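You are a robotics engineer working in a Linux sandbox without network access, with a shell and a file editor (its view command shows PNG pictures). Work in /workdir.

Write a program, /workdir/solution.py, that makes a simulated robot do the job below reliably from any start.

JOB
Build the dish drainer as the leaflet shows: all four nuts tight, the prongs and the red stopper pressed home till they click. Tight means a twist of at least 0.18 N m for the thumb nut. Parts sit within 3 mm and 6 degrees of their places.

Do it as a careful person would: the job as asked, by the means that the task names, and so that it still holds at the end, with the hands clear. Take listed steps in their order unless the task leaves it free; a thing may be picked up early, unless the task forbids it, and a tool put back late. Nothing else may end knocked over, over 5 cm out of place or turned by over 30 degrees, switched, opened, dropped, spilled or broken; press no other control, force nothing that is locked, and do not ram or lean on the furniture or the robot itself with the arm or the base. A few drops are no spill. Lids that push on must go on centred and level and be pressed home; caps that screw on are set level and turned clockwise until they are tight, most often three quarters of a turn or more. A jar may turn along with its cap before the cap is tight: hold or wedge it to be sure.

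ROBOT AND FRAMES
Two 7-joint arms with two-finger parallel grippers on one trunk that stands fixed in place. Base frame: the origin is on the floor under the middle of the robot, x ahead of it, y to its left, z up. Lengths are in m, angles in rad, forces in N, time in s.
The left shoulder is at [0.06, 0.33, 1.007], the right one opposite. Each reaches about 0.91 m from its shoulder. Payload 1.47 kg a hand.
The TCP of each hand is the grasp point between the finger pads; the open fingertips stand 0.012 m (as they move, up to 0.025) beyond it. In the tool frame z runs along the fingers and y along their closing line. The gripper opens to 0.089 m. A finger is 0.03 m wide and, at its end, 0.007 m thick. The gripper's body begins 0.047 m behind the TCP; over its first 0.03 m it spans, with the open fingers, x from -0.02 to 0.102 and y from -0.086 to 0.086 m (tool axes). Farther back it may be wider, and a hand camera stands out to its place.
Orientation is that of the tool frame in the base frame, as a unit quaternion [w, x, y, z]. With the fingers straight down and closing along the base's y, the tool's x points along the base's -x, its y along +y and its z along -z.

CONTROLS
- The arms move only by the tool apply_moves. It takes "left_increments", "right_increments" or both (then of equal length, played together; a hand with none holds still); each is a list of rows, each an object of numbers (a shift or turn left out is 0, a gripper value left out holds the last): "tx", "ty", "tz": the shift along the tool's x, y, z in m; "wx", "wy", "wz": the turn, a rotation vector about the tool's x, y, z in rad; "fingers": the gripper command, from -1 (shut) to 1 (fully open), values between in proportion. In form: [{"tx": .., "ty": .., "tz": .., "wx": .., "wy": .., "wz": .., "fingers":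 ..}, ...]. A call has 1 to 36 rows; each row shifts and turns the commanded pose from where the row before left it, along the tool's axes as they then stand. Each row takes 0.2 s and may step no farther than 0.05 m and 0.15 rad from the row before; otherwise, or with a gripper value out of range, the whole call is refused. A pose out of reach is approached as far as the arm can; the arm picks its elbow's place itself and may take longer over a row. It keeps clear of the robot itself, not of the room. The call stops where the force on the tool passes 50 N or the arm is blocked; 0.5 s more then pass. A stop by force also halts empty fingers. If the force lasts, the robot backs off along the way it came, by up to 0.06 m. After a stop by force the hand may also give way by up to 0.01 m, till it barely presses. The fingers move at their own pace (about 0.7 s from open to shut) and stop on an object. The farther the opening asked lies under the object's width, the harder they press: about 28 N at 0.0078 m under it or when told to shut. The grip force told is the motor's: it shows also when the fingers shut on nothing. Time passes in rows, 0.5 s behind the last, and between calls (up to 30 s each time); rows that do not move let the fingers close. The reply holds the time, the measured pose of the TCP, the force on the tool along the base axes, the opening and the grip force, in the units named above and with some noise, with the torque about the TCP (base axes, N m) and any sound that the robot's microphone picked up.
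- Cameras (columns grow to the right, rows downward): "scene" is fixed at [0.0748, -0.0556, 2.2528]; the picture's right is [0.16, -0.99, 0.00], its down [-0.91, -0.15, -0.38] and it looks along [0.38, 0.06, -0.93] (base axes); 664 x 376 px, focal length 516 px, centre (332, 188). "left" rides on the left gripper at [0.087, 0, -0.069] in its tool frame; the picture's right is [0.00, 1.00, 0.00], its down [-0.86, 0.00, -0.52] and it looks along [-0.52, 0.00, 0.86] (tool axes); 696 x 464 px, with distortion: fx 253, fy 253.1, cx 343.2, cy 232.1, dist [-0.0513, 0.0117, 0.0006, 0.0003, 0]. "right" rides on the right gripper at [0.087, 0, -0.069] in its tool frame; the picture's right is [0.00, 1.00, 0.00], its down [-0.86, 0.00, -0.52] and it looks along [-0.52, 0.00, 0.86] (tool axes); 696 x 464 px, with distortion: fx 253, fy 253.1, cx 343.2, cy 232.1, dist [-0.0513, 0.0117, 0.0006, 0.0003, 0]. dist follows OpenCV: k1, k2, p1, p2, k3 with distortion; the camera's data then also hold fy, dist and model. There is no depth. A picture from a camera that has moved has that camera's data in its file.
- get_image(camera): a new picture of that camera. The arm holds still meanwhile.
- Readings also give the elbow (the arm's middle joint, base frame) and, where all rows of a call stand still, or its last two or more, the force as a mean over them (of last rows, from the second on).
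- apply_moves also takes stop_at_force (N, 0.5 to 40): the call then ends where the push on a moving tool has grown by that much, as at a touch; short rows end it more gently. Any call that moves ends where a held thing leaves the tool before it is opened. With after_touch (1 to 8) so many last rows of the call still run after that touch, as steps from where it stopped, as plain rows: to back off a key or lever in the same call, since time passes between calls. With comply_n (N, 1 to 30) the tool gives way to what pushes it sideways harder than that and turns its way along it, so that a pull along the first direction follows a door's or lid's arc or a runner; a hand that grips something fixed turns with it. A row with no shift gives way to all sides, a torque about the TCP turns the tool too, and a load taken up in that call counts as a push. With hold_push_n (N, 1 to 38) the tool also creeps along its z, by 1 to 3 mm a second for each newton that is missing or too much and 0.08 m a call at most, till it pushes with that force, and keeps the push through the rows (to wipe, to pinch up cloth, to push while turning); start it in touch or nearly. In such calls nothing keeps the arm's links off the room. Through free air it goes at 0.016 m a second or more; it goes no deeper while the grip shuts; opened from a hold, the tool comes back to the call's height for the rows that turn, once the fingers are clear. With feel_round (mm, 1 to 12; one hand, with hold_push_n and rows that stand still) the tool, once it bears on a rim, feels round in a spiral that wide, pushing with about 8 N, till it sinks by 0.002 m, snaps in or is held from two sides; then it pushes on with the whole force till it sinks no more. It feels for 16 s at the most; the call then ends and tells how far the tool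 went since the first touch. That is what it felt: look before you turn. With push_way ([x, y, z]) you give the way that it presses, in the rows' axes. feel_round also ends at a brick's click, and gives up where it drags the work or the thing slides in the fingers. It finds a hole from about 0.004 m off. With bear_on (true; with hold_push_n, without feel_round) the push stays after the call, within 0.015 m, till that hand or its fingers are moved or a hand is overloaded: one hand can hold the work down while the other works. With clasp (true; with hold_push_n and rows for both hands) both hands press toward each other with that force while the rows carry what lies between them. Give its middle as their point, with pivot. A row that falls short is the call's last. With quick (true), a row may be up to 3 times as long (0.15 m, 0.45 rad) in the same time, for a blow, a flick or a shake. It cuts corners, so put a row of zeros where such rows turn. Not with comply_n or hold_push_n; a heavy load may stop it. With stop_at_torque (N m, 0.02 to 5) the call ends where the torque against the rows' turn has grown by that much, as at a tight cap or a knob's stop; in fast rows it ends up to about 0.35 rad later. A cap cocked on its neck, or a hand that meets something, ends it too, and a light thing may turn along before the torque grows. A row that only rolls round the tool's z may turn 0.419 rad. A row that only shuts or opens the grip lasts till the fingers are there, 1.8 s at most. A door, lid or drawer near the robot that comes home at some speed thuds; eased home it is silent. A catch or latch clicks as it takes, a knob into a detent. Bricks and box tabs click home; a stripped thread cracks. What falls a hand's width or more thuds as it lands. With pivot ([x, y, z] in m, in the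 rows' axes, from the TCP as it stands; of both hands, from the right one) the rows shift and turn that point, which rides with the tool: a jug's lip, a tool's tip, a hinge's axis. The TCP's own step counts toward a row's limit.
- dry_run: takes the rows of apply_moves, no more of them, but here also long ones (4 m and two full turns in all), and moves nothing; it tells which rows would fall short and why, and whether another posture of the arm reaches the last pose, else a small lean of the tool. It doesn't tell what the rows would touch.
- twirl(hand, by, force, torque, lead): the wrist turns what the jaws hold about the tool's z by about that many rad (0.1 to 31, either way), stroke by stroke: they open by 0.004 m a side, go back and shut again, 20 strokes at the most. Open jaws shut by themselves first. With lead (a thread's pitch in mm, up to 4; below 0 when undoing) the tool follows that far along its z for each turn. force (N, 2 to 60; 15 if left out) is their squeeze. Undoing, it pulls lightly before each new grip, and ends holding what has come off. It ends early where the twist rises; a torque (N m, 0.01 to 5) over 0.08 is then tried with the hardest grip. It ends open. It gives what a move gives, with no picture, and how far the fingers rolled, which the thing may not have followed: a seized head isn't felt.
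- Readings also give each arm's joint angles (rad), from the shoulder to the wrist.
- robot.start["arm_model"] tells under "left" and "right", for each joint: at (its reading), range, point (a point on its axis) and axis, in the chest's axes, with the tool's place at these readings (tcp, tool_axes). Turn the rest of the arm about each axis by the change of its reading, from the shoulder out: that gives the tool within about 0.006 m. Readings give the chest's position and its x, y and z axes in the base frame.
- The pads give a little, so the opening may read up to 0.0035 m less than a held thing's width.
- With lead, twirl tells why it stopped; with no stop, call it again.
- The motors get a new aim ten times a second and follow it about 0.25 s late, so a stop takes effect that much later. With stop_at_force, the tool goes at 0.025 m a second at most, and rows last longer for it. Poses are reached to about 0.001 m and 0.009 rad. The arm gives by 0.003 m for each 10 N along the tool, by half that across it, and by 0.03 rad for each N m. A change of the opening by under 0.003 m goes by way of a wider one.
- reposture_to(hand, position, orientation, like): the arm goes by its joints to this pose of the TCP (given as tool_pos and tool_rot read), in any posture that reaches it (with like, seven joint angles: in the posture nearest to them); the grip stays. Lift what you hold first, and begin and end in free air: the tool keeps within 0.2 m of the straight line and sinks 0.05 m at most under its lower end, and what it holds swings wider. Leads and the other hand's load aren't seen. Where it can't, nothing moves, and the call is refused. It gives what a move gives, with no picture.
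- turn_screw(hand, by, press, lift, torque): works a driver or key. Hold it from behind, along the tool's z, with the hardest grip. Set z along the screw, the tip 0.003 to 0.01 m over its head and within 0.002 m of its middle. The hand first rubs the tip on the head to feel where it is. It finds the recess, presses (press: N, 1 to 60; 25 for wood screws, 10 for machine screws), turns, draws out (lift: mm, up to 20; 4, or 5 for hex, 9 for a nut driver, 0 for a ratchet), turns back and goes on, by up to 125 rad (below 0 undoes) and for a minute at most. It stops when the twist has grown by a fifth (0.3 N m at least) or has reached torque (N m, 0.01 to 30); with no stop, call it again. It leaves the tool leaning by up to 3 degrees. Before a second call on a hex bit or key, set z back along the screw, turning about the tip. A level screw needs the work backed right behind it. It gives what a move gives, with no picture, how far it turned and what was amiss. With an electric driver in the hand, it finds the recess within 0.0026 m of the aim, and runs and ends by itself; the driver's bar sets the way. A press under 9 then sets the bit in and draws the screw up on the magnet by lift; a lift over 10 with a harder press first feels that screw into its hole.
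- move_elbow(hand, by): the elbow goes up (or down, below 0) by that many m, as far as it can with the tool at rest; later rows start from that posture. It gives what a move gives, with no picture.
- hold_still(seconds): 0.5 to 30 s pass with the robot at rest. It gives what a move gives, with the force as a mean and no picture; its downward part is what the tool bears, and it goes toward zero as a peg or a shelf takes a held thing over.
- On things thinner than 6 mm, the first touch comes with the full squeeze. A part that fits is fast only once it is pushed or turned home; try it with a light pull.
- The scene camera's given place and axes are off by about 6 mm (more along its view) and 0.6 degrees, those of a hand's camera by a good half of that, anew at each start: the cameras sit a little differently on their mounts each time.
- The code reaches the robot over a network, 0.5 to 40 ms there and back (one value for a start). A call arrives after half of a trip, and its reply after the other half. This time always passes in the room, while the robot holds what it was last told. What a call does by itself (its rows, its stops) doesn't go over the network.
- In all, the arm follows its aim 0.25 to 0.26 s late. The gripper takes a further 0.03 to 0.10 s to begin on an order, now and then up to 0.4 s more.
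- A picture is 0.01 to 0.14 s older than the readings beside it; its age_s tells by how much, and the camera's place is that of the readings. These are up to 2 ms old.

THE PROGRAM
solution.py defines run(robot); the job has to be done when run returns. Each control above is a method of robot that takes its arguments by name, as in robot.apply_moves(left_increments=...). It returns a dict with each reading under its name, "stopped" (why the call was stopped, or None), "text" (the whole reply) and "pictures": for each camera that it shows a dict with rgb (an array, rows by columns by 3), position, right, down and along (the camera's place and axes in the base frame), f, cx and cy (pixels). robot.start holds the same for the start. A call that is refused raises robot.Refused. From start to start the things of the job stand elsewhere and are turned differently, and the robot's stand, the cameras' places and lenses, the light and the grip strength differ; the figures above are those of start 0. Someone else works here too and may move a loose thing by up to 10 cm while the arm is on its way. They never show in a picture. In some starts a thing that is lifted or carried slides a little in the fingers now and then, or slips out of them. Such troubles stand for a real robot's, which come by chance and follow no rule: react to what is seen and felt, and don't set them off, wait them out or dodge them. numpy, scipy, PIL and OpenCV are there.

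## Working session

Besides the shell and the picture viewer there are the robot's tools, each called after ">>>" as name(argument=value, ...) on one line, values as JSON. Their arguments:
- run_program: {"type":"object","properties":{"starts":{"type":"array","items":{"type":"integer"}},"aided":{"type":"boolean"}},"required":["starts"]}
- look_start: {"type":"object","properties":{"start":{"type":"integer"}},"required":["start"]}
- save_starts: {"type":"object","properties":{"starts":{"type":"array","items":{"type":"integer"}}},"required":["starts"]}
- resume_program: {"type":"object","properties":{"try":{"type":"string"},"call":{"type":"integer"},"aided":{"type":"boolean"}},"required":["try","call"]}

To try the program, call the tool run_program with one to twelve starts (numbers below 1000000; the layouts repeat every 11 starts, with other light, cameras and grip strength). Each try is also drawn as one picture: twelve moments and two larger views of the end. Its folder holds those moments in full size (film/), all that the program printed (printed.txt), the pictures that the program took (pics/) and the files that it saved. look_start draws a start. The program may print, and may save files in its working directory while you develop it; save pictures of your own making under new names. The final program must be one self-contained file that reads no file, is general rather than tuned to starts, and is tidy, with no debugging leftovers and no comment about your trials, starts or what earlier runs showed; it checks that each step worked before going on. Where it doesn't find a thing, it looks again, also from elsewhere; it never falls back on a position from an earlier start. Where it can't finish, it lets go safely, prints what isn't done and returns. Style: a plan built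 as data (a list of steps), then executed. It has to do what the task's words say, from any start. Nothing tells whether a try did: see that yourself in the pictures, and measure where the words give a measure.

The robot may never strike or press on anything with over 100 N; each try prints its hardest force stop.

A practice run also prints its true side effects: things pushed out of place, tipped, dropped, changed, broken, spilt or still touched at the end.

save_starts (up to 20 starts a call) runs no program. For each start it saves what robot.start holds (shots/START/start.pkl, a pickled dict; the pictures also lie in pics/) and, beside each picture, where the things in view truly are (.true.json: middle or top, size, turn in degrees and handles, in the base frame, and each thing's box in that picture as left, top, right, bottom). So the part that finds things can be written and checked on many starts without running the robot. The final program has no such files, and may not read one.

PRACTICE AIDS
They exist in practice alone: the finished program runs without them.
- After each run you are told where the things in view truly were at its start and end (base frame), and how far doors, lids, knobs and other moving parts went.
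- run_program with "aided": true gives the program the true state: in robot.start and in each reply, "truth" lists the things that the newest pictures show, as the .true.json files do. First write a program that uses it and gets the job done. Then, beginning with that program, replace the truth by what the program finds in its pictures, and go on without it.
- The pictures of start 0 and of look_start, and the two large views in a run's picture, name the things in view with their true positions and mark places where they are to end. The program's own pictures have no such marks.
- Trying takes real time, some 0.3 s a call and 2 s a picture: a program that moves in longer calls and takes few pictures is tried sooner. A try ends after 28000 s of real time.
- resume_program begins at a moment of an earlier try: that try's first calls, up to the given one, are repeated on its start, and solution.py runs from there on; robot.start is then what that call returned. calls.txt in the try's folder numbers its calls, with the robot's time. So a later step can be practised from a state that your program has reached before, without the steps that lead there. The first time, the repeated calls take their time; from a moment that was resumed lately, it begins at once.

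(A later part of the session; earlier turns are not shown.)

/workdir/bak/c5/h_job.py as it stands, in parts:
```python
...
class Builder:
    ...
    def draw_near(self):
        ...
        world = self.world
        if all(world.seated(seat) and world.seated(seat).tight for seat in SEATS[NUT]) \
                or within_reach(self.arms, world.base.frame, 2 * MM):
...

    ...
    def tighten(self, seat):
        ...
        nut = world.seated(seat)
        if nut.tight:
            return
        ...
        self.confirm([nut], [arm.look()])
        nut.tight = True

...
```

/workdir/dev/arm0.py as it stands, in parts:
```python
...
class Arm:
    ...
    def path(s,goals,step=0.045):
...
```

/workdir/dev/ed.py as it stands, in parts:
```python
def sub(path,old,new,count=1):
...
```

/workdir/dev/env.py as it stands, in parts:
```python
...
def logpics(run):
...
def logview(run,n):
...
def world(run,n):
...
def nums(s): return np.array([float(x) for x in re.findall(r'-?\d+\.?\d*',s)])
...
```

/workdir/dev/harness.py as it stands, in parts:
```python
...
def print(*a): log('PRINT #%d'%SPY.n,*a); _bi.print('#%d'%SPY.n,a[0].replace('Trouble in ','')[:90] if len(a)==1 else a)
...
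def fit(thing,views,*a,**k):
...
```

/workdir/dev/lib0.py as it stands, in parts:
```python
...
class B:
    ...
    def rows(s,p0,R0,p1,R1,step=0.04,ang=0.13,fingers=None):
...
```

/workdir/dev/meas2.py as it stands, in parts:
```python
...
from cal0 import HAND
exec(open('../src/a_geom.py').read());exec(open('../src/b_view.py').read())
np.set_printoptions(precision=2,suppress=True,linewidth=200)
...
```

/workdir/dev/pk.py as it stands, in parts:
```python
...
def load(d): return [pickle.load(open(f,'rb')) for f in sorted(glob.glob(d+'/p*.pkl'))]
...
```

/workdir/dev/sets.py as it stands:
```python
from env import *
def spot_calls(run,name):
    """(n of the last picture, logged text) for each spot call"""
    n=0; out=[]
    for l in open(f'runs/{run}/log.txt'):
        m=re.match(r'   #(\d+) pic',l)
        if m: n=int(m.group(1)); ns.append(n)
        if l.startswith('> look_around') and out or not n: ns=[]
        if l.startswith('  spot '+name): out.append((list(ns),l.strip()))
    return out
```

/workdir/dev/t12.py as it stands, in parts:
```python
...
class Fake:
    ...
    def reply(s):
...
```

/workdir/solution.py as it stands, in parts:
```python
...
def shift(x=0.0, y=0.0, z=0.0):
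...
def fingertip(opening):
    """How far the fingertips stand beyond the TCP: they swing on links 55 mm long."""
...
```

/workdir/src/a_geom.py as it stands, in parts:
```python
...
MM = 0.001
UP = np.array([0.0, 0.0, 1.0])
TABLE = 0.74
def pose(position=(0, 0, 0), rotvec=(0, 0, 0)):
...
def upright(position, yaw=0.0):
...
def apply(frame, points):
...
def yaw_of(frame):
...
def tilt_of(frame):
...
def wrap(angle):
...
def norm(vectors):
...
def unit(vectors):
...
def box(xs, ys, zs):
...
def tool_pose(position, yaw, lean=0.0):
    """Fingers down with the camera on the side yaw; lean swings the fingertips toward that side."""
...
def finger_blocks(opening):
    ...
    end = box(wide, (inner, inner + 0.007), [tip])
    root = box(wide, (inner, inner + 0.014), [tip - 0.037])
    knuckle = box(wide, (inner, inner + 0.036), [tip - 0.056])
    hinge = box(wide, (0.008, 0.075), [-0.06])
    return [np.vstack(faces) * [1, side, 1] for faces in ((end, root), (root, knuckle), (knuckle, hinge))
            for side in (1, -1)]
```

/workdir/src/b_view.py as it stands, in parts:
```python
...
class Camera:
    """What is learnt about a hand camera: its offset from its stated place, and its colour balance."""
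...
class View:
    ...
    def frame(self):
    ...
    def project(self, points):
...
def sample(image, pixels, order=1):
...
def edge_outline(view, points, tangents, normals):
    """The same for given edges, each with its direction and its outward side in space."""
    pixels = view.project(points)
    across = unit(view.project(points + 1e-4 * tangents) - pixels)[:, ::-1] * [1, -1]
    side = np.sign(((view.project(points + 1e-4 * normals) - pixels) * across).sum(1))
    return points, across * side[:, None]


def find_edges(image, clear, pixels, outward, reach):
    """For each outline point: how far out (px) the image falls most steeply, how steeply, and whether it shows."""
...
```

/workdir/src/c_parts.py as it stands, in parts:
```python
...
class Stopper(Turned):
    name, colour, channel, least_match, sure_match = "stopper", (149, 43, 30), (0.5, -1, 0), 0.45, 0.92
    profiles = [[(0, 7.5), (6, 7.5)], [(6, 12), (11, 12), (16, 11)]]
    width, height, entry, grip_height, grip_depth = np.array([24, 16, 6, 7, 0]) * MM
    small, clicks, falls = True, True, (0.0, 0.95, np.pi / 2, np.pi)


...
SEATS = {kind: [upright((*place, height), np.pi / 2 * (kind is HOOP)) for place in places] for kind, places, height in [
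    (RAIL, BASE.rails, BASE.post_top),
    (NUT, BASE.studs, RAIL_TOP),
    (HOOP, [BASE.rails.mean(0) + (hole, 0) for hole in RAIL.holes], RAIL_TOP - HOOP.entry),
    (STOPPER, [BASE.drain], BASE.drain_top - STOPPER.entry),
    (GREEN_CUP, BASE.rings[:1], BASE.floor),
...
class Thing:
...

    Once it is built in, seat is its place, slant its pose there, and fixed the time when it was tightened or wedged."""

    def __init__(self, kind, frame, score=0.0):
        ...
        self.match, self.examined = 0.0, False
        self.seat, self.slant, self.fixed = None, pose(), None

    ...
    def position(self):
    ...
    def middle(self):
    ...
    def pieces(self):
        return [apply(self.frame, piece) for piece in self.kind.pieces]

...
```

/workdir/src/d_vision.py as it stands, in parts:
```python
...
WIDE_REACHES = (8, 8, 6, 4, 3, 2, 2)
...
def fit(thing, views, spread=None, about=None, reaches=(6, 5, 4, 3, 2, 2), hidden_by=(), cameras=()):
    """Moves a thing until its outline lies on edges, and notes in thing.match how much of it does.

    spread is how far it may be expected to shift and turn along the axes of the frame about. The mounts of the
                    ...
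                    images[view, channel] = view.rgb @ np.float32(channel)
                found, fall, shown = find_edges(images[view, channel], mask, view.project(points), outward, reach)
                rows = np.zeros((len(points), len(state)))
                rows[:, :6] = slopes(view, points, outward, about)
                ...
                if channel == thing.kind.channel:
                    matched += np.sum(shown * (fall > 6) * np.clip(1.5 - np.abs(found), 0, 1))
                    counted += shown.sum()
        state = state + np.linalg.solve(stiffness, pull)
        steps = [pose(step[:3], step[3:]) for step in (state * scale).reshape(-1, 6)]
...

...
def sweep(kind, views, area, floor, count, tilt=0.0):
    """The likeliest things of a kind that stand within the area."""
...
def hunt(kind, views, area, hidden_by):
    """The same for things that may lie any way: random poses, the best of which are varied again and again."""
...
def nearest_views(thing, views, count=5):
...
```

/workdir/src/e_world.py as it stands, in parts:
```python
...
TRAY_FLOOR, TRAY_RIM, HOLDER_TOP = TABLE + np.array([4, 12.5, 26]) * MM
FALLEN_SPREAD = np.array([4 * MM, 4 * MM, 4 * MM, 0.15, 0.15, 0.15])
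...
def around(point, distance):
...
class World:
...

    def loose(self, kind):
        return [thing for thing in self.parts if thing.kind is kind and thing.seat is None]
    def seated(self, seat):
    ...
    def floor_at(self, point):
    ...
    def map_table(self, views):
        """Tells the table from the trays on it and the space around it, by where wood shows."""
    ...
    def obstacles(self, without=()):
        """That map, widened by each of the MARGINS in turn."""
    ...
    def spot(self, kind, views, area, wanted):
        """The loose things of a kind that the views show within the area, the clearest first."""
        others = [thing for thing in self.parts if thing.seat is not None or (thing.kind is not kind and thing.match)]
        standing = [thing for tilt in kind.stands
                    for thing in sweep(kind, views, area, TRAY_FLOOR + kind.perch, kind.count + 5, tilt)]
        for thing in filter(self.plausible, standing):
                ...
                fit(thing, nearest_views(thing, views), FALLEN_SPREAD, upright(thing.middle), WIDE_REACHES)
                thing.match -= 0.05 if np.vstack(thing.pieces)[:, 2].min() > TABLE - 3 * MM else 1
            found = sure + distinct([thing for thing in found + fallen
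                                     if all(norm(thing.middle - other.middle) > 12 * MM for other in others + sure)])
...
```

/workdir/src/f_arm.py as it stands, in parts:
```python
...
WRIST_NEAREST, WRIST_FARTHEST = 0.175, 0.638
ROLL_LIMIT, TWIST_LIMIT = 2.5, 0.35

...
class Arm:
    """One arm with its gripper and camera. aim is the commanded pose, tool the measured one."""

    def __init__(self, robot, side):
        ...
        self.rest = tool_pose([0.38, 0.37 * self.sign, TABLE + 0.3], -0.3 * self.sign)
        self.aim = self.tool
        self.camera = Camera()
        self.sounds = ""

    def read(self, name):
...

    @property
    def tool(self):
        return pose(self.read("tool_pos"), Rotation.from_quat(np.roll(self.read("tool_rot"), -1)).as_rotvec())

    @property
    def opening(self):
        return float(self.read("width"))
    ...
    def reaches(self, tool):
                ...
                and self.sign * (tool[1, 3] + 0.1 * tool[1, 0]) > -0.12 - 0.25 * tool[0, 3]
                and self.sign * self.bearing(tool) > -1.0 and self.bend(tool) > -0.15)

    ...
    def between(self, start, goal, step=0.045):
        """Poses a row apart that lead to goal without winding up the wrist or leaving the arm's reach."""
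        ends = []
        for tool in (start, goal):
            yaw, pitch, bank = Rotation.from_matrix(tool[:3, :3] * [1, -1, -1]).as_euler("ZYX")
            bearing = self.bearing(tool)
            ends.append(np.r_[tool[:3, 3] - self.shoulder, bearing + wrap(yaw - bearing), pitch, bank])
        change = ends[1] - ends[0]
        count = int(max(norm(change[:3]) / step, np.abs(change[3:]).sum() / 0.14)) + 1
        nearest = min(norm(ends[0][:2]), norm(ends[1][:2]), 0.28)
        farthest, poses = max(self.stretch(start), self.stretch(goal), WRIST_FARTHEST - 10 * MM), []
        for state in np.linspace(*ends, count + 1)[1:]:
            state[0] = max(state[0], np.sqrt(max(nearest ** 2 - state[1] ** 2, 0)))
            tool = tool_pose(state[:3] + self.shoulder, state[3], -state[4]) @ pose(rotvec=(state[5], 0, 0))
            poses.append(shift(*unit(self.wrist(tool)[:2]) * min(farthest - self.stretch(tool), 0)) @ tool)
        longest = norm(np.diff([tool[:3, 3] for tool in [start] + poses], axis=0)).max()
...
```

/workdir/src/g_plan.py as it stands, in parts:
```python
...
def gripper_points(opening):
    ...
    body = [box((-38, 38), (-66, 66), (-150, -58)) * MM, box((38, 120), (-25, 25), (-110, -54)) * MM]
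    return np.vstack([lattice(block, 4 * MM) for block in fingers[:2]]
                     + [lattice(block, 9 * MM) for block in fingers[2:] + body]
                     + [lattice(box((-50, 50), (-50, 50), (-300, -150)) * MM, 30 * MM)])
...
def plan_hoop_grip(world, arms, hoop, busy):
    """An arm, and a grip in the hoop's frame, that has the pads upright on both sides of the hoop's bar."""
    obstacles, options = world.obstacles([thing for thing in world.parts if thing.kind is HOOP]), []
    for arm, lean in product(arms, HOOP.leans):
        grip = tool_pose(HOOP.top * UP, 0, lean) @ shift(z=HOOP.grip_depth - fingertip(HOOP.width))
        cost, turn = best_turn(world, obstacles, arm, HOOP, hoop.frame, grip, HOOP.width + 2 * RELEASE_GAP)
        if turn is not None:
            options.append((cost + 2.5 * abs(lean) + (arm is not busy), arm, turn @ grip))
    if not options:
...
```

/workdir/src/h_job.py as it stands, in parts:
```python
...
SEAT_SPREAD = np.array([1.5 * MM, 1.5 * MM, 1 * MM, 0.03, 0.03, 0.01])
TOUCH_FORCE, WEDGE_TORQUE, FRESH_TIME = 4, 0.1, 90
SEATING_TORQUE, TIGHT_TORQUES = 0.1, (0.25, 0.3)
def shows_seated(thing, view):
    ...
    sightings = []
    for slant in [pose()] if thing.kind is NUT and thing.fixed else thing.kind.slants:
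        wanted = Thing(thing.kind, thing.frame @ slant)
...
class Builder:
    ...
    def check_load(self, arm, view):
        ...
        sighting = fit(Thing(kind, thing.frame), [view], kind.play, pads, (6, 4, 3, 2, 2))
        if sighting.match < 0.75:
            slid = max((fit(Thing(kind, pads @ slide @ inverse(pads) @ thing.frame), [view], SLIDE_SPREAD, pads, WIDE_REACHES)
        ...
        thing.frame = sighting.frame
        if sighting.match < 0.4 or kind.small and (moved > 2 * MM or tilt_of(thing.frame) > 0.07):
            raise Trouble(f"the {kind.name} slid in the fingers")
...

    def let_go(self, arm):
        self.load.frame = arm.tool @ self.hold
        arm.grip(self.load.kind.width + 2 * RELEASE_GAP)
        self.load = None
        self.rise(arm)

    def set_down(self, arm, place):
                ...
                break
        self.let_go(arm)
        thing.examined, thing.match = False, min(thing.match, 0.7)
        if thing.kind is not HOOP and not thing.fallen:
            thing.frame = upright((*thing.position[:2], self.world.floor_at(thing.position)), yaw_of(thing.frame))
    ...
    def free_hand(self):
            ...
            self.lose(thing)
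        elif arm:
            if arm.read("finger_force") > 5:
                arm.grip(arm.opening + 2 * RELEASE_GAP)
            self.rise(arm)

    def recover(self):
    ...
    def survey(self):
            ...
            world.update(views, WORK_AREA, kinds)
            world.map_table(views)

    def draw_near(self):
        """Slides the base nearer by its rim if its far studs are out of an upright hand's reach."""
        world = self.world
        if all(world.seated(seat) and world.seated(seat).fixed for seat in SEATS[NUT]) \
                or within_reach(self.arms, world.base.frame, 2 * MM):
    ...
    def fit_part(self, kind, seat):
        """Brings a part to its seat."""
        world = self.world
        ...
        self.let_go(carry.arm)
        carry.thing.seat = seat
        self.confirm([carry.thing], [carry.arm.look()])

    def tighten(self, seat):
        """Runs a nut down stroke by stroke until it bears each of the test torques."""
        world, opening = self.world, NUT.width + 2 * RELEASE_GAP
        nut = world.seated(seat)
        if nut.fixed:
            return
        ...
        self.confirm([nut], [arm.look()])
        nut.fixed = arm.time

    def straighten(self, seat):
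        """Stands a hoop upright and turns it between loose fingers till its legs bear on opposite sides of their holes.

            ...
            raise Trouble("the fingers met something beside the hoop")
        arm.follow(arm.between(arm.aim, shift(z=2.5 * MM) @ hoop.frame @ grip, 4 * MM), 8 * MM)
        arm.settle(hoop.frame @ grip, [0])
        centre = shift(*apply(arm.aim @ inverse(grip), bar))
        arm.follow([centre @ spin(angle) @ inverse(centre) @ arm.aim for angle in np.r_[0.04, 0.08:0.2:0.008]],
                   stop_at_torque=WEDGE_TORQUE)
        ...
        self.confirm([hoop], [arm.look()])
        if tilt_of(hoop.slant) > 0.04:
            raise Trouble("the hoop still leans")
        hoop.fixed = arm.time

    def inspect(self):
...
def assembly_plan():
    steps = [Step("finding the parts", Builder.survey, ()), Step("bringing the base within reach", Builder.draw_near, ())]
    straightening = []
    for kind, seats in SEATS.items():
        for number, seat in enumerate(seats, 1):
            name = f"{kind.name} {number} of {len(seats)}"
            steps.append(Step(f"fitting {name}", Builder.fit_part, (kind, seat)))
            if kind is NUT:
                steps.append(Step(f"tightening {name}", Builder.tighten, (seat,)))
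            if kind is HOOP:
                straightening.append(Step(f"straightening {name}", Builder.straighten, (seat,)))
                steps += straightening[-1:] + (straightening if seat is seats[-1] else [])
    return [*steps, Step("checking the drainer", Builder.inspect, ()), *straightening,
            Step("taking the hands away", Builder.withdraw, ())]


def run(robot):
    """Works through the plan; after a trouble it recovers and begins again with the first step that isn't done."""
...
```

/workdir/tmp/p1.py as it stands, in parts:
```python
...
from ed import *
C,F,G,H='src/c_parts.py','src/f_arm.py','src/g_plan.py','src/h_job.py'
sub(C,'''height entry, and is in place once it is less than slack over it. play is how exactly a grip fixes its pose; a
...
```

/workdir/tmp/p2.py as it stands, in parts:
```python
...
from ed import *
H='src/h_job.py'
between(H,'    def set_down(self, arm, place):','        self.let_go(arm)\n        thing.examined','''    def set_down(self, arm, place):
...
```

View /workdir/runs/017_start163/film/08_1556s.png

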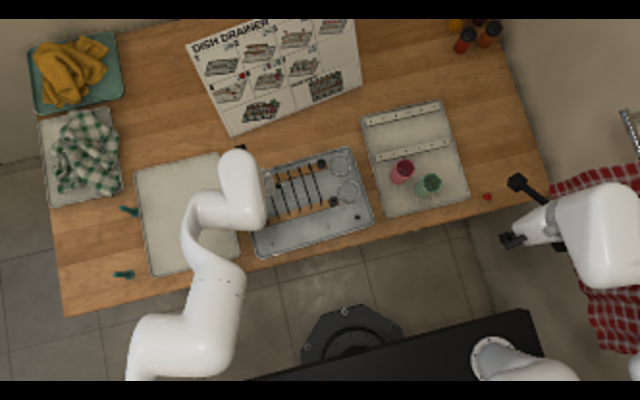

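```bash
cd /workdir && grep -E "^   (#11(5[5-9]|6[0-6]) |REFUSED)" runs/017_start163/log.txt | sed -E "s/ F .* j / j /; s/'position[^]]*\], //; s/\{'hardest.*//" | cut -c1-200; python - <<'E'
import sys; sys.path.insert(0,'/workdir/dev')
from env import *
for st in range(154,165):
    W=world(f'017_start{st}',0); rows=np.flatnonzero(W.table.any(1)); cols=np.flatnonzero(W.table.any(0))
    t=min(W.parts,key=lambda t:t.position[1]); u=max(W.parts,key=lambda t:t.position[1])
    print(st%11,'right %.3f left %.3f near %.3f'%(-.9+.002*rows[0],-.9+.002*rows[-1],.002*cols[0]),t.kind.name,t.position[:2],u.kind.name,u.position[:2],'base',W.base.position[:2])
E
cat dev/t7.py
```

```text
   #1155 r apply 9 t 1772.2 [ 611.4 -331.3  804.9] j [ 0.  -0.2  0.7  1. ] {'stop_at_force': 8}  
   #1156 pic right
   #1157 r apply 1 t 1773.0 [ 611.  -331.4  800.2] j [-0.  -0.2  0.7  1. ]   
   #1158 r apply 6 t 1774.9 [ 611.3 -331.9  777.7] j [-0.  -0.2  0.7  1. ] {'stop_at_force': 5}  
   #1159 r apply 1 t 1776.0 [ 610.4 -331.2  777.1] j [-0.  -0.2  0.7  1. ]   
   #1160 r apply 11 t 1778.8 [ 610.9 -331.8  806.9] j [-0.  -0.2  0.7  1. ] {'stop_at_force': 3.5}  
   #1161 r apply 4 t 1780.2 [ 610.9 -330.3  897.7] j [ 0.  -0.2  0.6  1.1]   
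   #1162 r apply 6 t 1781.9 [ 608.2 -331.3  900.1] j [ 0.1 -0.2  0.3  1. ]   
   #1163 r apply 7 t 1783.8 [ 604.1 -331.9  900.7] j [ 0.2 -0.2 -0.1  0.8]   
   #1164 r apply 7 t 1785.8 [ 601.4 -333.5  899. ] j [ 0.2 -0.2 -0.3  0.5]   
   #1165 r apply 7 t 1787.9 [ 597.9 -334.6  893.9] j [-1.3  1.4  1.  -1.4]   
   REFUSED reposture_to it found no way there; nothing moved
   #1166 r apply 7 t 1788.9 [ 595.6 -333.7  892. ] j [-1.3  1.5  0.9 -1.5]  STOP stopped in row 3 (right hand): the arm was blocked (forearm on something outside); the commanded pose is now t {'the ri
   REFUSED reposture_to it found no way there; nothing moved
0 right -0.678 left 0.694 near 0.402 pink cup [ 0.69 -0.47] prong [0.51 0.53] base [ 0.58 -0.04]
1 right -0.776 left 0.602 near 0.448 green cup [ 0.78 -0.6 ] nut [0.5 0.4] base [ 0.7 -0.1]
2 right -0.630 left 0.744 near 0.352 green cup [ 0.54 -0.46] prong [0.46 0.57] base [0.53 0.06]
3 right -0.728 left 0.648 near 0.300 pink cup [ 0.55 -0.56] prong [0.46 0.49] base [ 0.48 -0.  ]
4 right -0.680 left 0.696 near 0.450 stopper [ 0.65 -0.47] prong [0.67 0.55] base [0.68 0.02]
5 right -0.630 left 0.744 near 0.352 green cup [ 0.59 -0.46] nut [0.53 0.59] base [0.56 0.06]
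6 right -0.726 left 0.648 near 0.402 stopper [ 0.76 -0.48] nut [0.64 0.46] base [ 0.64 -0.04]
7 right -0.630 left 0.742 near 0.206 green cup [ 0.53 -0.44] nut [0.26 0.58] base [0.45 0.06]
8 right -0.630 left 0.746 near 0.352 pink cup [ 0.58 -0.44] nut [0.6  0.58] base [0.59 0.05]
9 right -0.630 left 0.738 near 0.448 stopper [ 0.69 -0.45] prong [0.52 0.57] base [0.68 0.05]
10 right -0.680 left 0.698 near 0.396 green cup [ 0.54 -0.49] prong [0.52 0.53] base [0.65 0.  ]
from env import *
class R: start=pickle.load(open('/workdir/shots/0/start.pkl','rb'))
def builder(st):
    B=Builder(R); W=B.world; d=pickle.load(open('/workdir/dev/worlds.pkl','rb'))[st]
    W.table,W.floor,W.ground=d[:3]; W.base=Thing(BASE,d[3]); W.leaflet=Thing(LEAFLET,d[4]); W.parts=[Thing(PARTS[k],f) for k,f in d[5]]
    for t in W.parts: t.match=1
    W.base.match=1; B.gather=W.loose
    return B
def simulate(B):
    W=B.world; out=[]
    def pick(c): B.load=c.thing
    def down(a,p): out.append('[%s %s>%d,%d]'%(a.side[0],B.load.kind.name[:2],*p[:2,3]*1000)); B.load.frame=p; B.load=None
    B.pick_up=pick; B.set_down=down
    goal=Thing(BASE,plan_drag(W,B.arms)); d=norm(goal.position-W.base.position); out.append('drag%d'%(d*1000))
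    if d>0.004:
        class Stop(Exception): pass
        def tr(a,*k): out.append(a.side[0]); raise Stop
        B.travel=tr
        try: B.draw_near()
        except Stop: pass
        except Trouble as e: out.append('FAIL '+str(e))
        W.move_base(goal.frame)
    for s in assembly_plan()[2:]:
        try:
            if s.action is Builder.fit_part:
                c=B.choose(*s.arguments); c.thing.seat=s.arguments[1]; W.move_base(W.base.frame)
                out.append('%s%s%.0f'%(c.thing.kind.name[0],c.arm.side[0].upper(),c.cost)+('/%.0f'%(10*np.arcsin(c.grip[2,0])) if abs(c.grip[2,0])>.01 else ''))
            elif s.action is Builder.tighten and W.seated(*s.arguments): out.append('t'+''.join('%d'%round(plan_strokes(W,a,W.seated(*s.arguments))[1]/FLUTE) for a in B.arms))
        except Trouble as e: out.append('FAIL '+str(e))
    return out
if __name__=='__main__':
  for st in (110,112,117,120):
    t0=time.time(); print(st%11,*simulate(builder(st)),'%ds'%(time.time()-t0))
  for k,tilt in ((STOPPER,.95),(STOPPER,1.57),(NUT,1.57),(PRONG,1.66),(PINK_CUP,1.57)):
    o=[];t0=time.time()
    for yaw in np.arange(8)*np.pi/4:
        B=builder(116); W=B.world; t=W.loose(k)[0]; W.parts=[x for x in W.parts if x is t or x.kind is not k]; m=t.middle; z=t.position[2]
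        t.frame=spin(yaw)@pose(rotvec=(tilt,0,0)); t.frame=shift(*(m-t.middle)[:2],z-np.vstack(t.pieces)[:,2].min())@t.frame; t.examined=True
        def pick(c): B.load=c.thing; o.append('%s%.0f/%.1f'%(c.arm.side[0],c.cost,np.arcsin((c.target@c.grip)[2,0])))
        def down(a,p): B.load.frame=shift(z=-.004)@p; B.load=None
        B.pick_up=pick; B.set_down=down
        try: B.choose(k,SEATS[k][0])
        except Trouble as e: o.append('FAIL')
    print(k.name,m[:2],tilt,*o,'%ds'%(time.time()-t0))
```

```bash
cd /workdir && cat dev/ed.py && cat > tmp/e.py <<'E'
import sys; sys.path.insert(0,'/workdir/dev')
from ed import sub, between
sub('src/a_geom.py','''    root = box(wide, (inner, inner + 0.014), [tip - 0.037])
''','''    neck = box(wide, (inner, inner + 0.015), [tip - 0.008])
    root = box(wide, (inner, inner + 0.015), [tip - 0.037])
''')
sub('src/a_geom.py','''    return [np.vstack(faces) * [1, side, 1] for faces in ((end, root), (root, knuckle), (knuckle, hinge))
            for side in (1, -1)]
''','''    faces = [end, neck, root, knuckle, hinge]
    return [np.vstack(pair) * [1, side, 1] for pair in zip(faces, faces[1:]) for side in (1, -1)]
''')
sub('src/g_plan.py','fingers[:2]]','fingers[:4]]')
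sub('src/g_plan.py','fingers[2:] + body','fingers[4:] + body')
sub('src/c_parts.py','''[[(0, 7.5), (6, 7.5)], [(6, 12), (11, 12), (16, 11)]]''','''[[(0, 7.5), (7, 7.5)], [(7, 12), (14, 12), (16, 11.6)]]''')
sub('src/c_parts.py','np.array([24, 16, 6, 7, 0])','np.array([24, 16, 7, 7.5, 0])')
sub('src/c_parts.py','return [apply(self.frame, piece) for piece in self.kind.pieces]','return [apply(self.frame @ self.slant, piece) for piece in self.kind.pieces]')
sub('src/d_vision.py','''                found, fall, shown = find_edges(images[view, channel], mask, view.project(points), outward, reach)
''','''                pixels = view.project(points)
                found, fall, shown = find_edges(images[view, channel], mask, pixels, outward, reach)
''')
sub('src/d_vision.py','''                    matched += np.sum(shown * (fall > 6) * np.clip(1.5 - np.abs(found), 0, 1))
                    counted += shown.sum()
''','''                    tolerance = max(1.0, 0.2 / norm(view.eye - thing.middle))
                    hits = shown * (fall > 6) * np.clip(1.5 - np.abs(found) / tolerance, 0, 1)
                    lit = shown & (sample(view.raw[..., 0], pixels + 4 * outward) * view.camera.balance[0] > 40)
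                    matched, counted = matched + hits.sum(), counted + np.maximum(hits, lit).sum()
''')
sub('src/d_vision.py','''and notes in thing.match how much of it does.
''','''and notes in thing.match how much of it does where it is lit.
''')
between('src/f_arm.py','''        ends = []
''','''            poses.append(''','''        ends = []
        for tool in (start, goal):
            swing = unit(np.cross(tool[:3, 2], UP)) * (np.pi - tilt_of(tool))
            yaw, bearing = yaw_of(pose(rotvec=-swing) @ tool), self.bearing(tool)
            ends.append(np.r_[tool[:3, 3] - self.shoulder, swing, bearing + wrap(yaw - bearing)])
        change = ends[1] - ends[0]
        count = int(max(norm(change[:3]) / step, (norm(change[3:6]) + abs(change[6])) / 0.14)) + 1
        nearest = min(norm(ends[0][:2]), norm(ends[1][:2]), 0.28)
        farthest, poses = max(self.stretch(start), self.stretch(goal), WRIST_FARTHEST - 10 * MM), []
        for state in np.linspace(*ends, count + 1)[1:]:
            state[0] = max(state[0], np.sqrt(max(nearest ** 2 - state[1] ** 2, 0)))
            tool = pose(state[:3] + self.shoulder, state[3:6]) @ tool_pose((0, 0, 0), state[6])
''')
E
python tmp/e.py && sed -n '/def between/,/def send/p' src/f_arm.py
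```

```text
def sub(path,old,new,count=1):
    path='/workdir/'+path; s=open(path).read()
    assert s.count(old)>=1,('missing',path,old[:70])
    assert count==0 or s.count(old)==count,('ambiguous',path,old[:70],s.count(old))
    open(path,'w').write(s.replace(old,new))
def between(path,start,end,new):
    path='/workdir/'+path; s=open(path).read()
    assert s.count(start)==1,('start',path,start,s.count(start))
    i=s.index(start); j=s.index(end,i+1) if end else len(s)
    open(path,'w').write(s[:i]+new+s[j:])
    def between(self, start, goal, step=0.045):
        """Poses a row apart that lead to goal without winding up the wrist or leaving the arm's reach."""
        ends = []
        for tool in (start, goal):
            swing = unit(np.cross(tool[:3, 2], UP)) * (np.pi - tilt_of(tool))
            yaw, bearing = yaw_of(pose(rotvec=-swing) @ tool), self.bearing(tool)
            ends.append(np.r_[tool[:3, 3] - self.shoulder, swing, bearing + wrap(yaw - bearing)])
        change = ends[1] - ends[0]
        count = int(max(norm(change[:3]) / step, (norm(change[3:6]) + abs(change[6])) / 0.14)) + 1
        nearest = min(norm(ends[0][:2]), norm(ends[1][:2]), 0.28)
        farthest, poses = max(self.stretch(start), self.stretch(goal), WRIST_FARTHEST - 10 * MM), []
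        for state in np.linspace(*ends, count + 1)[1:]:
            state[0] = max(state[0], np.sqrt(max(nearest ** 2 - state[1] ** 2, 0)))
            tool = pose(state[:3] + self.shoulder, state[3:6]) @ tool_pose((0, 0, 0), state[6])
            poses.append(shift(*unit(self.wrist(tool)[:2]) * min(farthest - self.stretch(tool), 0)) @ tool)
        longest = norm(np.diff([tool[:3, 3] for tool in [start] + poses], axis=0)).max()
        return poses if longest < 0.049 else self.between(start, goal, 0.8 * step)

    def send(self, rows, aim, **options):
```

```bash
cd /workdir && cat > tmp/e.py <<'E'
import sys; sys.path.insert(0,'/workdir/dev')
from ed import sub, between
# wall
sub('src/f_arm.py','ROLL_LIMIT, TWIST_LIMIT = 2.5, 0.35','ROLL_LIMIT, TWIST_LIMIT, WALL_SPACE = 2.5, 0.35, 0.17')
sub('src/f_arm.py','''aim is the commanded pose, tool the measured one."""''','''aim is the commanded pose, tool the measured one, wall the y of the wall."""''')
sub('src/f_arm.py','''        self.aim = self.tool
        self.camera = Camera()
        self.sounds = ""
''','''        self.aim, self.wall = self.tool, -np.inf
        self.camera = Camera()
        self.sounds = ""
''')
sub('src/f_arm.py','''                and self.sign * self.bearing(tool) > -1.0 and self.bend(tool) > -0.15)''','''                and self.shoulder[1] + self.wrist(tool)[1] > self.wall + WALL_SPACE
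                and self.sign * self.bearing(tool) > -1.0 and self.bend(tool) > -0.15)''')
sub('src/e_world.py','''    def loose(self, kind):''','''    @property
    def wall(self):
        """The y of the table's right edge, where the wall is."""
        return self.grid.low[1] + self.grid.cell * self.table.any(1).argmax()

    def loose(self, kind):''')
sub('src/h_job.py','''            world.map_table(views)
''','''            world.map_table(views)
        for arm in self.arms:
            arm.wall = world.wall
''')
# load
sub('src/h_job.py','if sighting.match < 0.75:','if sighting.match < 0.75 and not kind.small:')
sub('src/h_job.py','''        if sighting.match < 0.4 or kind.small and (moved > 2 * MM or tilt_of(thing.frame) > 0.07):''','''        if sighting.match < 0.4 or kind.small and moved > 2 * MM:''')
E
python tmp/e.py; cat > dev/t18.py <<'E'
from sets import *
# upright vs fallen matches for small parts
def probe(run,ns,k,p):
    W=world(run,ns[-1]); vs=[logview(run,n) for n in ns]; area=around(p,0.06)
    st=sweep(k,vs,area,TRAY_FLOOR,3)
    for t in st: t.frame[2,3]=W.floor_at(t.position); fit(t,nearest_views(t,vs),reaches=WIDE_REACHES)
    st=[t for t in st if norm(t.position[:2]-p[:2])<.02]
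    fa=[t for t in hunt(k,vs,area,[]) if norm(t.middle[:2]-p[:2])<.02]
    for t in fa: fit(t,nearest_views(t,vs),FALLEN_SPREAD,upright(t.middle),WIDE_REACHES)
    fa=[t for t in fa if np.vstack(t.pieces)[:,2].min()>TABLE-3*MM]
    b=lambda lo,hi: max([t.match for t in fa if lo<=np.degrees(tilt_of(t.frame))<hi],default=0)
    print(run[-3:],k.name,len(ns),'up %.2f | free %.2f tip %.2f side %.2f down %.2f'%(max([t.match for t in st],default=0),b(0,20),b(20,70),b(70,130),b(130,181)),flush=True)
for st in sys.argv[2:]:
    run='017_start'+st; k=STOPPER if sys.argv[1]=='s' else NUT
    last=min(int(f[-8:-4]) for f in glob.glob(f'runs/{run}/s[0-9]*.pkl'))
    C=spot_calls(run,k.name)
    if k is STOPPER: probe(run,[n for n in logpics(run) if n<=last],k,nums(C[0][1])[:3]*MM)
    for ns,l in C[1:2 if k is STOPPER else 3]: probe(run,ns,k,nums(l)[:3]*MM)
E
cd dev; sed -i 's#runs/{run}#/workdir/runs/{run}#' sets.py t18.py; (python t18.py s $(seq 154 165) > ../tmp/o1 2>&1 & python t18.py n 155 157 161 162 163 164 > ../tmp/o2 2>&1; wait); cat ../tmp/o1 ../tmp/o2
```

```text
154 stopper 16 up 0.92 | free 0.91 tip 0.92 side 0.86 down 0.90
155 stopper 16 up 0.89 | free 0.96 tip 0.96 side 0.88 down 0.93
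156 stopper 16 up 0.97 | free 0.96 tip 0.96 side 0.95 down 0.95
157 stopper 16 up 0.83 | free 0.95 tip 0.93 side 0.92 down 0.83
158 stopper 16 up 0.92 | free 0.93 tip 0.92 side 0.86 down 0.85
158 stopper 5 up 0.91 | free 0.90 tip 0.81 side 0.64 down 0.93
159 stopper 16 up 0.80 | free 0.85 tip 0.85 side 0.81 down 0.82
159 stopper 5 up 0.79 | free 0.86 tip 0.78 side 0.65 down 0.80
160 stopper 16 up 0.59 | free 0.00 tip 0.92 side 0.00 down 0.70
160 stopper 5 up 0.75 | free 0.74 tip 0.95 side 0.58 down 0.74
161 stopper 16 up 0.74 | free 0.76 tip 0.75 side 0.73 down 0.73
162 stopper 16 up 0.93 | free 0.97 tip 0.94 side 0.84 down 0.92
163 stopper 16 up 0.94 | free 0.92 tip 0.96 side 0.91 down 0.95
163 stopper 5 up 0.96 | free 0.96 tip 0.89 side 0.65 down 0.97
164 stopper 16 up 0.80 | free 0.83 tip 0.86 side 0.81 down 0.81
165 stopper 16 up 0.89 | free 0.92 tip 0.91 side 0.88 down 0.87
155 nut 5 up 0.78 | free 0.83 tip 0.58 side 0.64 down 0.84
155 nut 8 up 0.64 | free 0.77 tip 0.00 side 0.00 down 0.74
157 nut 5 up 0.92 | free 0.91 tip 0.00 side 0.00 down 0.92
157 nut 5 up 0.80 | free 0.86 tip 0.60 side 0.65 down 0.84
161 nut 5 up 0.82 | free 0.88 tip 0.47 side 0.56 down 0.87
161 nut 8 up 0.70 | free 0.00 tip 0.00 side 0.00 down 0.00
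162 nut 5 up 0.73 | free 0.75 tip 0.00 side 0.74 down 0.81
162 nut 5 up 0.89 | free 0.93 tip 0.00 side 0.60 down 0.91
163 nut 5 up 0.78 | free 0.85 tip 0.58 side 0.57 down 0.85
163 nut 5 up 0.81 | free 0.84 tip 0.64 side 0.65 down 0.79
164 nut 8 up 0.74 | free 0.90 tip 0.57 side 0.62 down 0.88
164 nut 5 up 0.74 | free 0.87 tip 0.49 side 0.62 down 0.88
```

```bash
cd /workdir && grep -h -A14 "^  FINAL" runs/017_start159/log.txt | cut -c1-260 | head -5; tail -90 runs/017_start159/log.txt | grep -E "truth|seated hoop|torque" | sed -E 's/STOP stopped in row ([0-9]+).*/r\1/; s/ j \[[^]]*\]//' | cut -c1-150;  grep -h "still leans" runs/017*/log.txt | wc -l; grep -h "stop_at_torque': 0.1}" runs/017*/log.txt | grep -c "apply 16"; grep -h "stop_at_torque': 0.1}" runs/017*/log.txt | grep "apply 16" | sed -E 's/.*STOP stopped in row ([0-9]+).*/r\1/; s/^   #.*/none/' | sort | uniq -c | tr '\n' ' '; grep -h -A9 "apply 16 .*stop_at_torque': 0.1}" runs/017*/log.txt | grep "^  truth \[(" | sed -E "s/.*\], (-?[0-9]+), ([0-9]+)\).*/tilt \2/" | sort | uniq -c
```

```text
  FINAL [('base', [0, 1, 24], 0), ('rail', [-37, 82, 28], 0), ('rail', [-35, -27, 28], 0), ('hoop', [39, 27, 67], 0), ('hoop', [9, 28, 67], 0), ('hoop', [-20, 27, 67], 1), ('hoop', [-51, 27, 67], 0), ('hoop', [-80, 27, 67], 1), ('hoop', [-110, 27, 67], 1), ('c
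   #941 l apply 6 t 1304.0 [593.1  89.3 943.8] F [0.1, 0.0, 0.0] Tz -0.02 w 14.8 0.1 j [ 0.3  0.2 -0.3  1.3]   
   #942 l apply 7 t 1305.9 [581.6 170.3 891.5] F [-0.1, 0.3, 0.0] Tz -0.01 w 14.8 0.1 j [ 0.   0.3 -0.1  0.4]   
   #943 pic left
> look_around
  truth [(' hoop', [-111, 27, 67], 1, 0)]
  seated hoop True m0.82 [ -0.4  -0.6  -0.3  20.4 -12.   18.7]
   #958 l apply 16 t 1325.7 [584.5 139.7 860.9] F [0.0, -0.4, -0.9] Tz -0.41 w 9.0 14.3 {'stop_at_torque': 0.1} r15
  seated hoop True m0.86 [-0.9 -0.5  0.2  0.7 -1.3 15.7]
  truth [(' hoop', [-81, 26, 67], 1, 0)]
  seated hoop True m0.85 [ -0.6  -0.7  -0.2  -0.1 -11.6  15.7]
   #968 l apply 16 t 1337.4 [584.4 110.  861.8] F [-0.1, 0.3, 0.1] Tz -0.43 w 9.0 15.3 {'stop_at_torque': 0.1} r16
  seated hoop True m0.82 [-0.3 -0.8 -0.1  0.3  0.3 13.7]
  truth [(' hoop', [-51, 27, 67], 1, 0)]
  seated hoop True m0.75 [-0.3 -0.7 -0.4 21.2 -9.  16.8]
   #978 l apply 16 t 1350.0 [585.8  79.7 860.9] F [0.6, 0.7, 0.0] Tz -0.09 w 9.4 3.2 {'stop_at_torque': 0.1} r14
  seated hoop True m0.89 [-0.6 -0.6  0.   2.9 -5.8 14.5]
  truth [(' hoop', [-21, 27, 67], 1, 0)]
  seated hoop True m0.82 [ -0.5  -0.8  -0.1   2.6 -12.8  17.5]
   #988 l apply 16 t 1362.2 [588.   50.3 860.5] F [1.0, 0.3, 0.1] Tz -0.06 w 8.7 3.5 {'stop_at_torque': 0.1} r13
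  seated hoop True m0.81 [-0.1 -0.5 -0.   3.7  1.2 14. ]
  truth [(' hoop', [9, 27, 67], 1, 0)]
  seated hoop True m0.72 [ -0.6  -0.4  -0.1  -1.2 -12.9  14.2]
   #998 l apply 16 t 1374.6 [588.   20.8 861. ] F [0.3, -0.7, 0.4] Tz -0.09 w 10.2 2.3 {'stop_at_torque': 0.1}  
  seated hoop True m0.83 [-0.2 -1.2  0.  -7.   1.8 14.2]
  truth [(' hoop', [39, 27, 67], 1, 1)]
4
149
     17 none       1 r11       8 r12      16 r13      25 r14      45 r15      37 r16      77 tilt 0
     65 tilt 1
      3 tilt 2
```

```bash
cd /workdir && cat > tmp/e.py <<'E'
import sys; sys.path.insert(0,'/workdir/dev')
from ed import sub, between
sub('src/e_world.py','''                thing.match -= 0.05 if np.vstack(thing.pieces)[:, 2].min() > TABLE - 3 * MM else 1
''','''                sunk, level = np.vstack(thing.pieces)[:, 2].min() < TABLE - 3 * MM, abs(thing.frame[2, 2]) > 0.94
                thing.match -= 1 if sunk else 0.2 if level else 0.1
''')
sub('src/e_world.py','''the clearest first."""
        others''','''the clearest first.

        A free pose always fits a little better than a standing one, so it has to win by a margin."""
        others''')
sub('src/c_parts.py','0.45, 0.92','0.45, 0.85')
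sub('src/c_parts.py','''seat is its place, slant its pose there, and fixed the time when it was tightened or wedged."""''','''seat is its place and slant its pose there."""''')
sub('src/c_parts.py','self.seat, self.slant, self.fixed = None, pose(), None','self.seat, self.slant, self.tight = None, pose(), False')
sub('src/h_job.py','thing.kind is NUT and thing.fixed','thing.tight')
sub('src/h_job.py','world.seated(seat).fixed','world.seated(seat).tight')
sub('src/h_job.py','if nut.fixed:','if nut.tight:')
sub('src/h_job.py','nut.fixed = arm.time','nut.tight = True')
sub('src/h_job.py','TOUCH_FORCE, WEDGE_TORQUE, FRESH_TIME = 4, 0.1, 90','TOUCH_FORCE, WEDGE_TORQUE, LEAN_LIMIT = 4, 0.1, 0.04')
sub('src/f_arm.py','''    @property
    def time(self):
        return self.reply["time"]

''','')
sub('src/h_job.py','''    def let_go(self, arm):
        self.load.frame = arm.tool @ self.hold
        arm.grip(self.load.kind.width + 2 * RELEASE_GAP)
        self.load = None
        self.rise(arm)
''','''    def let_go(self, arm):
        self.load.frame = arm.tool @ self.hold
        arm.grip(self.load.kind.width + 2 * RELEASE_GAP)
        self.load = None
''')
sub('src/h_job.py','''        self.let_go(arm)
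        thing.examined''','''        self.let_go(arm)
        self.rise(arm)
        thing.examined''')
sub('src/h_job.py','''        elif arm:
            if arm.read("finger_force") > 5:
                arm.grip(arm.opening + 2 * RELEASE_GAP)
            self.rise(arm)
''','''        elif arm and arm.read("finger_force") > 5:
            arm.grip(arm.opening + 2 * RELEASE_GAP)
        if arm:
            self.rise(arm)
''')
sub('src/h_job.py','''        """Brings a part to its seat."""''','''        """Brings a part to its seat. A hoop is left leaning back, which makes room for the fingers at the next one."""''')
sub('src/h_job.py','''        carry.thing.seat = seat
''','''        carry.thing.seat = seat
        if kind is HOOP:
            carry.arm.feel(shift(*-13 * MM * world.base.frame[:3, 0]) @ carry.arm.aim, TOUCH_FORCE - 1, 3 * MM)
        self.rise(carry.arm)
''')
between('src/h_job.py','''        """Stands a hoop upright''','''        arm.follow(arm.between(arm.aim, shift(z=2.5''','''        """Stands a hoop upright and turns it between loose fingers till its legs wedge in their wide holes."""
        hoop, bar = self.world.seated(seat), HOOP.top * UP
        if tilt_of(hoop.slant) < LEAN_LIMIT:
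            return
        arm, grip = plan_hoop_grip(self.world, self.arms, hoop, self.busy)
        self.travel(arm, hoop.frame @ grip, HOOP.width + 2 * RELEASE_GAP)
        self.confirm([hoop], [arm.look()])
        aside = shift(*apply(hoop.frame @ hoop.slant, bar)[:2] - apply(hoop.frame, bar)[:2])
        self.travel(arm, aside @ hoop.frame @ grip, HOOP.width + 2 * RELEASE_GAP)
        if arm.feel(aside @ hoop.frame @ grip, TOUCH_FORCE, 5 * MM) and arm.tool[2, 3] > (hoop.frame @ grip)[2, 3] + 3 * MM:
            arm.feel(aside @ arm.aim, TOUCH_FORCE)
            raise Trouble("the next hoop leant in the fingers' way")
''')
sub('src/h_job.py','shift(z=2.5 * MM) @ hoop.frame @ grip, 4 * MM), 8 * MM)','shift(z=2 * MM) @ hoop.frame @ grip, 4 * MM), 8 * MM)')
sub('src/h_job.py','0.08:0.2:0.008','0.08:0.23:0.008')
sub('src/h_job.py','''        if tilt_of(hoop.slant) > 0.04:
            raise Trouble("the hoop still leans")
        hoop.fixed = arm.time
''','''        if tilt_of(hoop.slant) > LEAN_LIMIT:
            raise Trouble("the hoop still leans")
''')
between('src/h_job.py','''    straightening = []
''','''def run(robot)''','''    for kind, seats in SEATS.items():
        for number, seat in enumerate(seats, 1):
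            name = f"{kind.name} {number} of {len(seats)}"
            steps.append(Step(f"fitting {name}", Builder.fit_part, (kind, seat)))
            if kind is NUT:
                steps.append(Step(f"tightening {name}", Builder.tighten, (seat,)))
    straightening = [Step(f"straightening hoop {number}", Builder.straighten, (seat,))
                     for number, seat in enumerate(SEATS[HOOP], 1)][::-1]
    return [*steps, *straightening, Step("checking the drainer", Builder.inspect, ()), *straightening,
            Step("taking the hands away", Builder.withdraw, ())]


''')
sub('src/g_plan.py','''shift(z=HOOP.grip_depth - fingertip(HOOP.width))
        cost, turn = best_turn(world, obstacles, arm, HOOP, hoop.frame, grip, HOOP.width + 2 * RELEASE_GAP)
        if turn is not None:
            options.append((cost + 2.5 * abs(lean) + (arm is not busy), arm, turn @ grip))''','''shift(z=6 * MM - fingertip(HOOP.width))
        cost, turn = best_turn(world, obstacles, arm, HOOP, hoop.frame @ bar, grip, HOOP.width + 2 * RELEASE_GAP)
        if turn is not None:
            options.append((cost + 5 * abs(lean) + (arm is not busy), arm, bar @ turn @ grip))''')
sub('src/g_plan.py','''grip = tool_pose(HOOP.top * UP, 0, lean)''','''grip = tool_pose((0, 0, 0), 0, lean)''')
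sub('src/g_plan.py','''    obstacles, options = world.obstacles([thing for thing in world.parts if thing.kind is HOOP]), []
''','''    obstacles = world.obstacles([thing for thing in world.parts if thing.kind is HOOP])
    bar, options = shift(z=HOOP.top), []
''')
E
python tmp/e.py; ./build.sh; python dev/flake.py solution.py; dev/lg.sh 017_start163 30 75 150 | grep -v -E '^ #[0-9]+ [lr] [0-9]+ .*w 8[0-9]' | head -50; grep -n "slipped" runs/014_start132/log.txt
```

```text
1771 solution.py
undefined set()
unused set()
attrs? {'arguments', 'reposture_to', 'label', 'get_image', 'Refused', 'apply_moves'}
long lines [362, 856, 1390]
 fit find_base base m0.59 [ 2.2 2.5 0. 0. 0. 13.6] [678.2 54.5 740. ]
 fit find_base base m0.93 [ 2. 2.5 0. 0. 0. -5.6] [678. 54.5 740. ]
 fit find_base base m0.40 [ 1. -3.3 0. 0. 0. -23.5] [661. 380.7 740. ]
 fit find_base base m0.42 [ 0.7 -3.2 0. 0. 0. -42. ] [660.7 380.8 740. ]
 fit survey leaflet m0.72 [-0.8 -0. 0. 0. 0. -6.9] [867.2 12. 740. ]
> look_around
 #44 r repos 0 [604.3 41.9 949.9] F [0.6, 0.3, 0.8] Tz 0.0 w 89.1 0.1 {'position': [0.6041, 0.0417, 0.9503], 'orientation': [0.087, 0.873, -0.445, 0.1
> look_around
 #48 r repos 0 [ 379.6 -371.6 1040.4] F [0.4, -0.9, -0.2] Tz 0.0 w 89.1 0.1 {'position': [0.3792, -0.3716, 1.0406], 'orientation': [-0.001, 0.989, 0.1
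 #52 l repos 0 [684.6 71.6 964.4] F [-1.0, 0.2, -0.7] Tz -0.02 w 88.5 0.1 {'position': [0.6846, 0.0719, 0.9644], 'orientation': [-0.042, -0.573, 0.818
 fit survey base m0.94 [-0.3 -0.1 0. 0. 0. -0.1] [677.7 54.4 740. ]
 spot rail [644.1 301.7 742. ] T0 s0.70 m0.86 [644.2 356.9 742. ] T0 s0.64 m0.76
 spot rail [644.2 300.1 744. ] T0 s0.70 m0.99 [644.1 355. 744. ] T0 s0.64 m0.99
 spot hoop [ 723.4 -185.2 747. ] T4 s0.67 m0.94 [ 722.2 -299. 747. ] T4 s0.60 m0.96 [ 721.7 -375.5 747. ] T5 s0.65 m0.92 [ 722.9 -222.3 747. ] T3 s0.7
 spot green cup [490.8 -4.5 740. ] T0 s0.54 m0.83
 spot pink cup [ 605.1 -222.9 744. ] T0 s0.50 m0.86
 spot prong [515.8 568.9 740. ] T0 s0.76 m0.98 [683.1 525.7 740. ] T0 s0.76 m0.90 [462. 286.7 740. ] T0 s0.75 m0.89
 spot stopper [ 694.1 -450.9 745.5] T50 s0.90 m0.89
 spot nut [457.9 420.4 740. ] T0 s0.66 m0.89 [500.9 214.5 740. ] T0 s0.77 m0.83 [496.9 113.6 740. ] T0 s0.75 m0.82 [674.1 437.7 744. ] T0 s0.71 m0.78
 truth []
> pick_up ('green cup', 'right', array([490.8, -4.5, 740. ]), 'cost 0.0 lean 0.00')
 #66 l repos 0 [ 380.1 367.9 1039.5] F [-0.5, 0.0, 0.0] Tz -0.02 w 88.5 0.0 {'position': [0.3793, 0.3685, 1.0394], 'orientation': [0.0, 0.989, -0.149,
 #67 r 5 [ 423.2 -223.3 977.3] F [0.5, 0.3, -0.5] Tz -0.03 w 73.9 0.0 
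 #68 r 7 [490.8 -2.9 882.4] F [0.5, -0.1, 0.5] Tz 0.02 w 73.9 0.1 
 fit relocate green cup m0.91 [ 0.4 1. 0. 0. 0. -1. ] [491.2 -3.5 740. ]
 #70 r 3 [490.7 -3.4 853. ] F [-1.0, 0.3, -0.3] Tz 0.03 w 73.9 0.1 {force': 8} 
 fit relocate green cup m0.87 [-0.4 0.1 0. 0. 0. -2.8] [490.8 -3.4 740. ]
 #72 r 1 [491.2 -3.3 851. ] F [0.3, -0.8, 0.4] Tz 0.06 w 73.9 0.1 
 #73 r 9 [491.8 -2.6 815.2] F [0.4, 0.4, 0.4] Tz 0.01 w 73.9 0.0 {force': 5} 
 #74 r 1 [491.7 -2.7 815.3] F [0.6, -0.2, 0.0] Tz 0.0 w 54.0 28.0 
 #75 r 11 [490.5 -2.8 844. ] F [-0.3, 0.2, -0.3] Tz -0.06 w 54.0 27.3 {force': 3.5} 
> set_down
```

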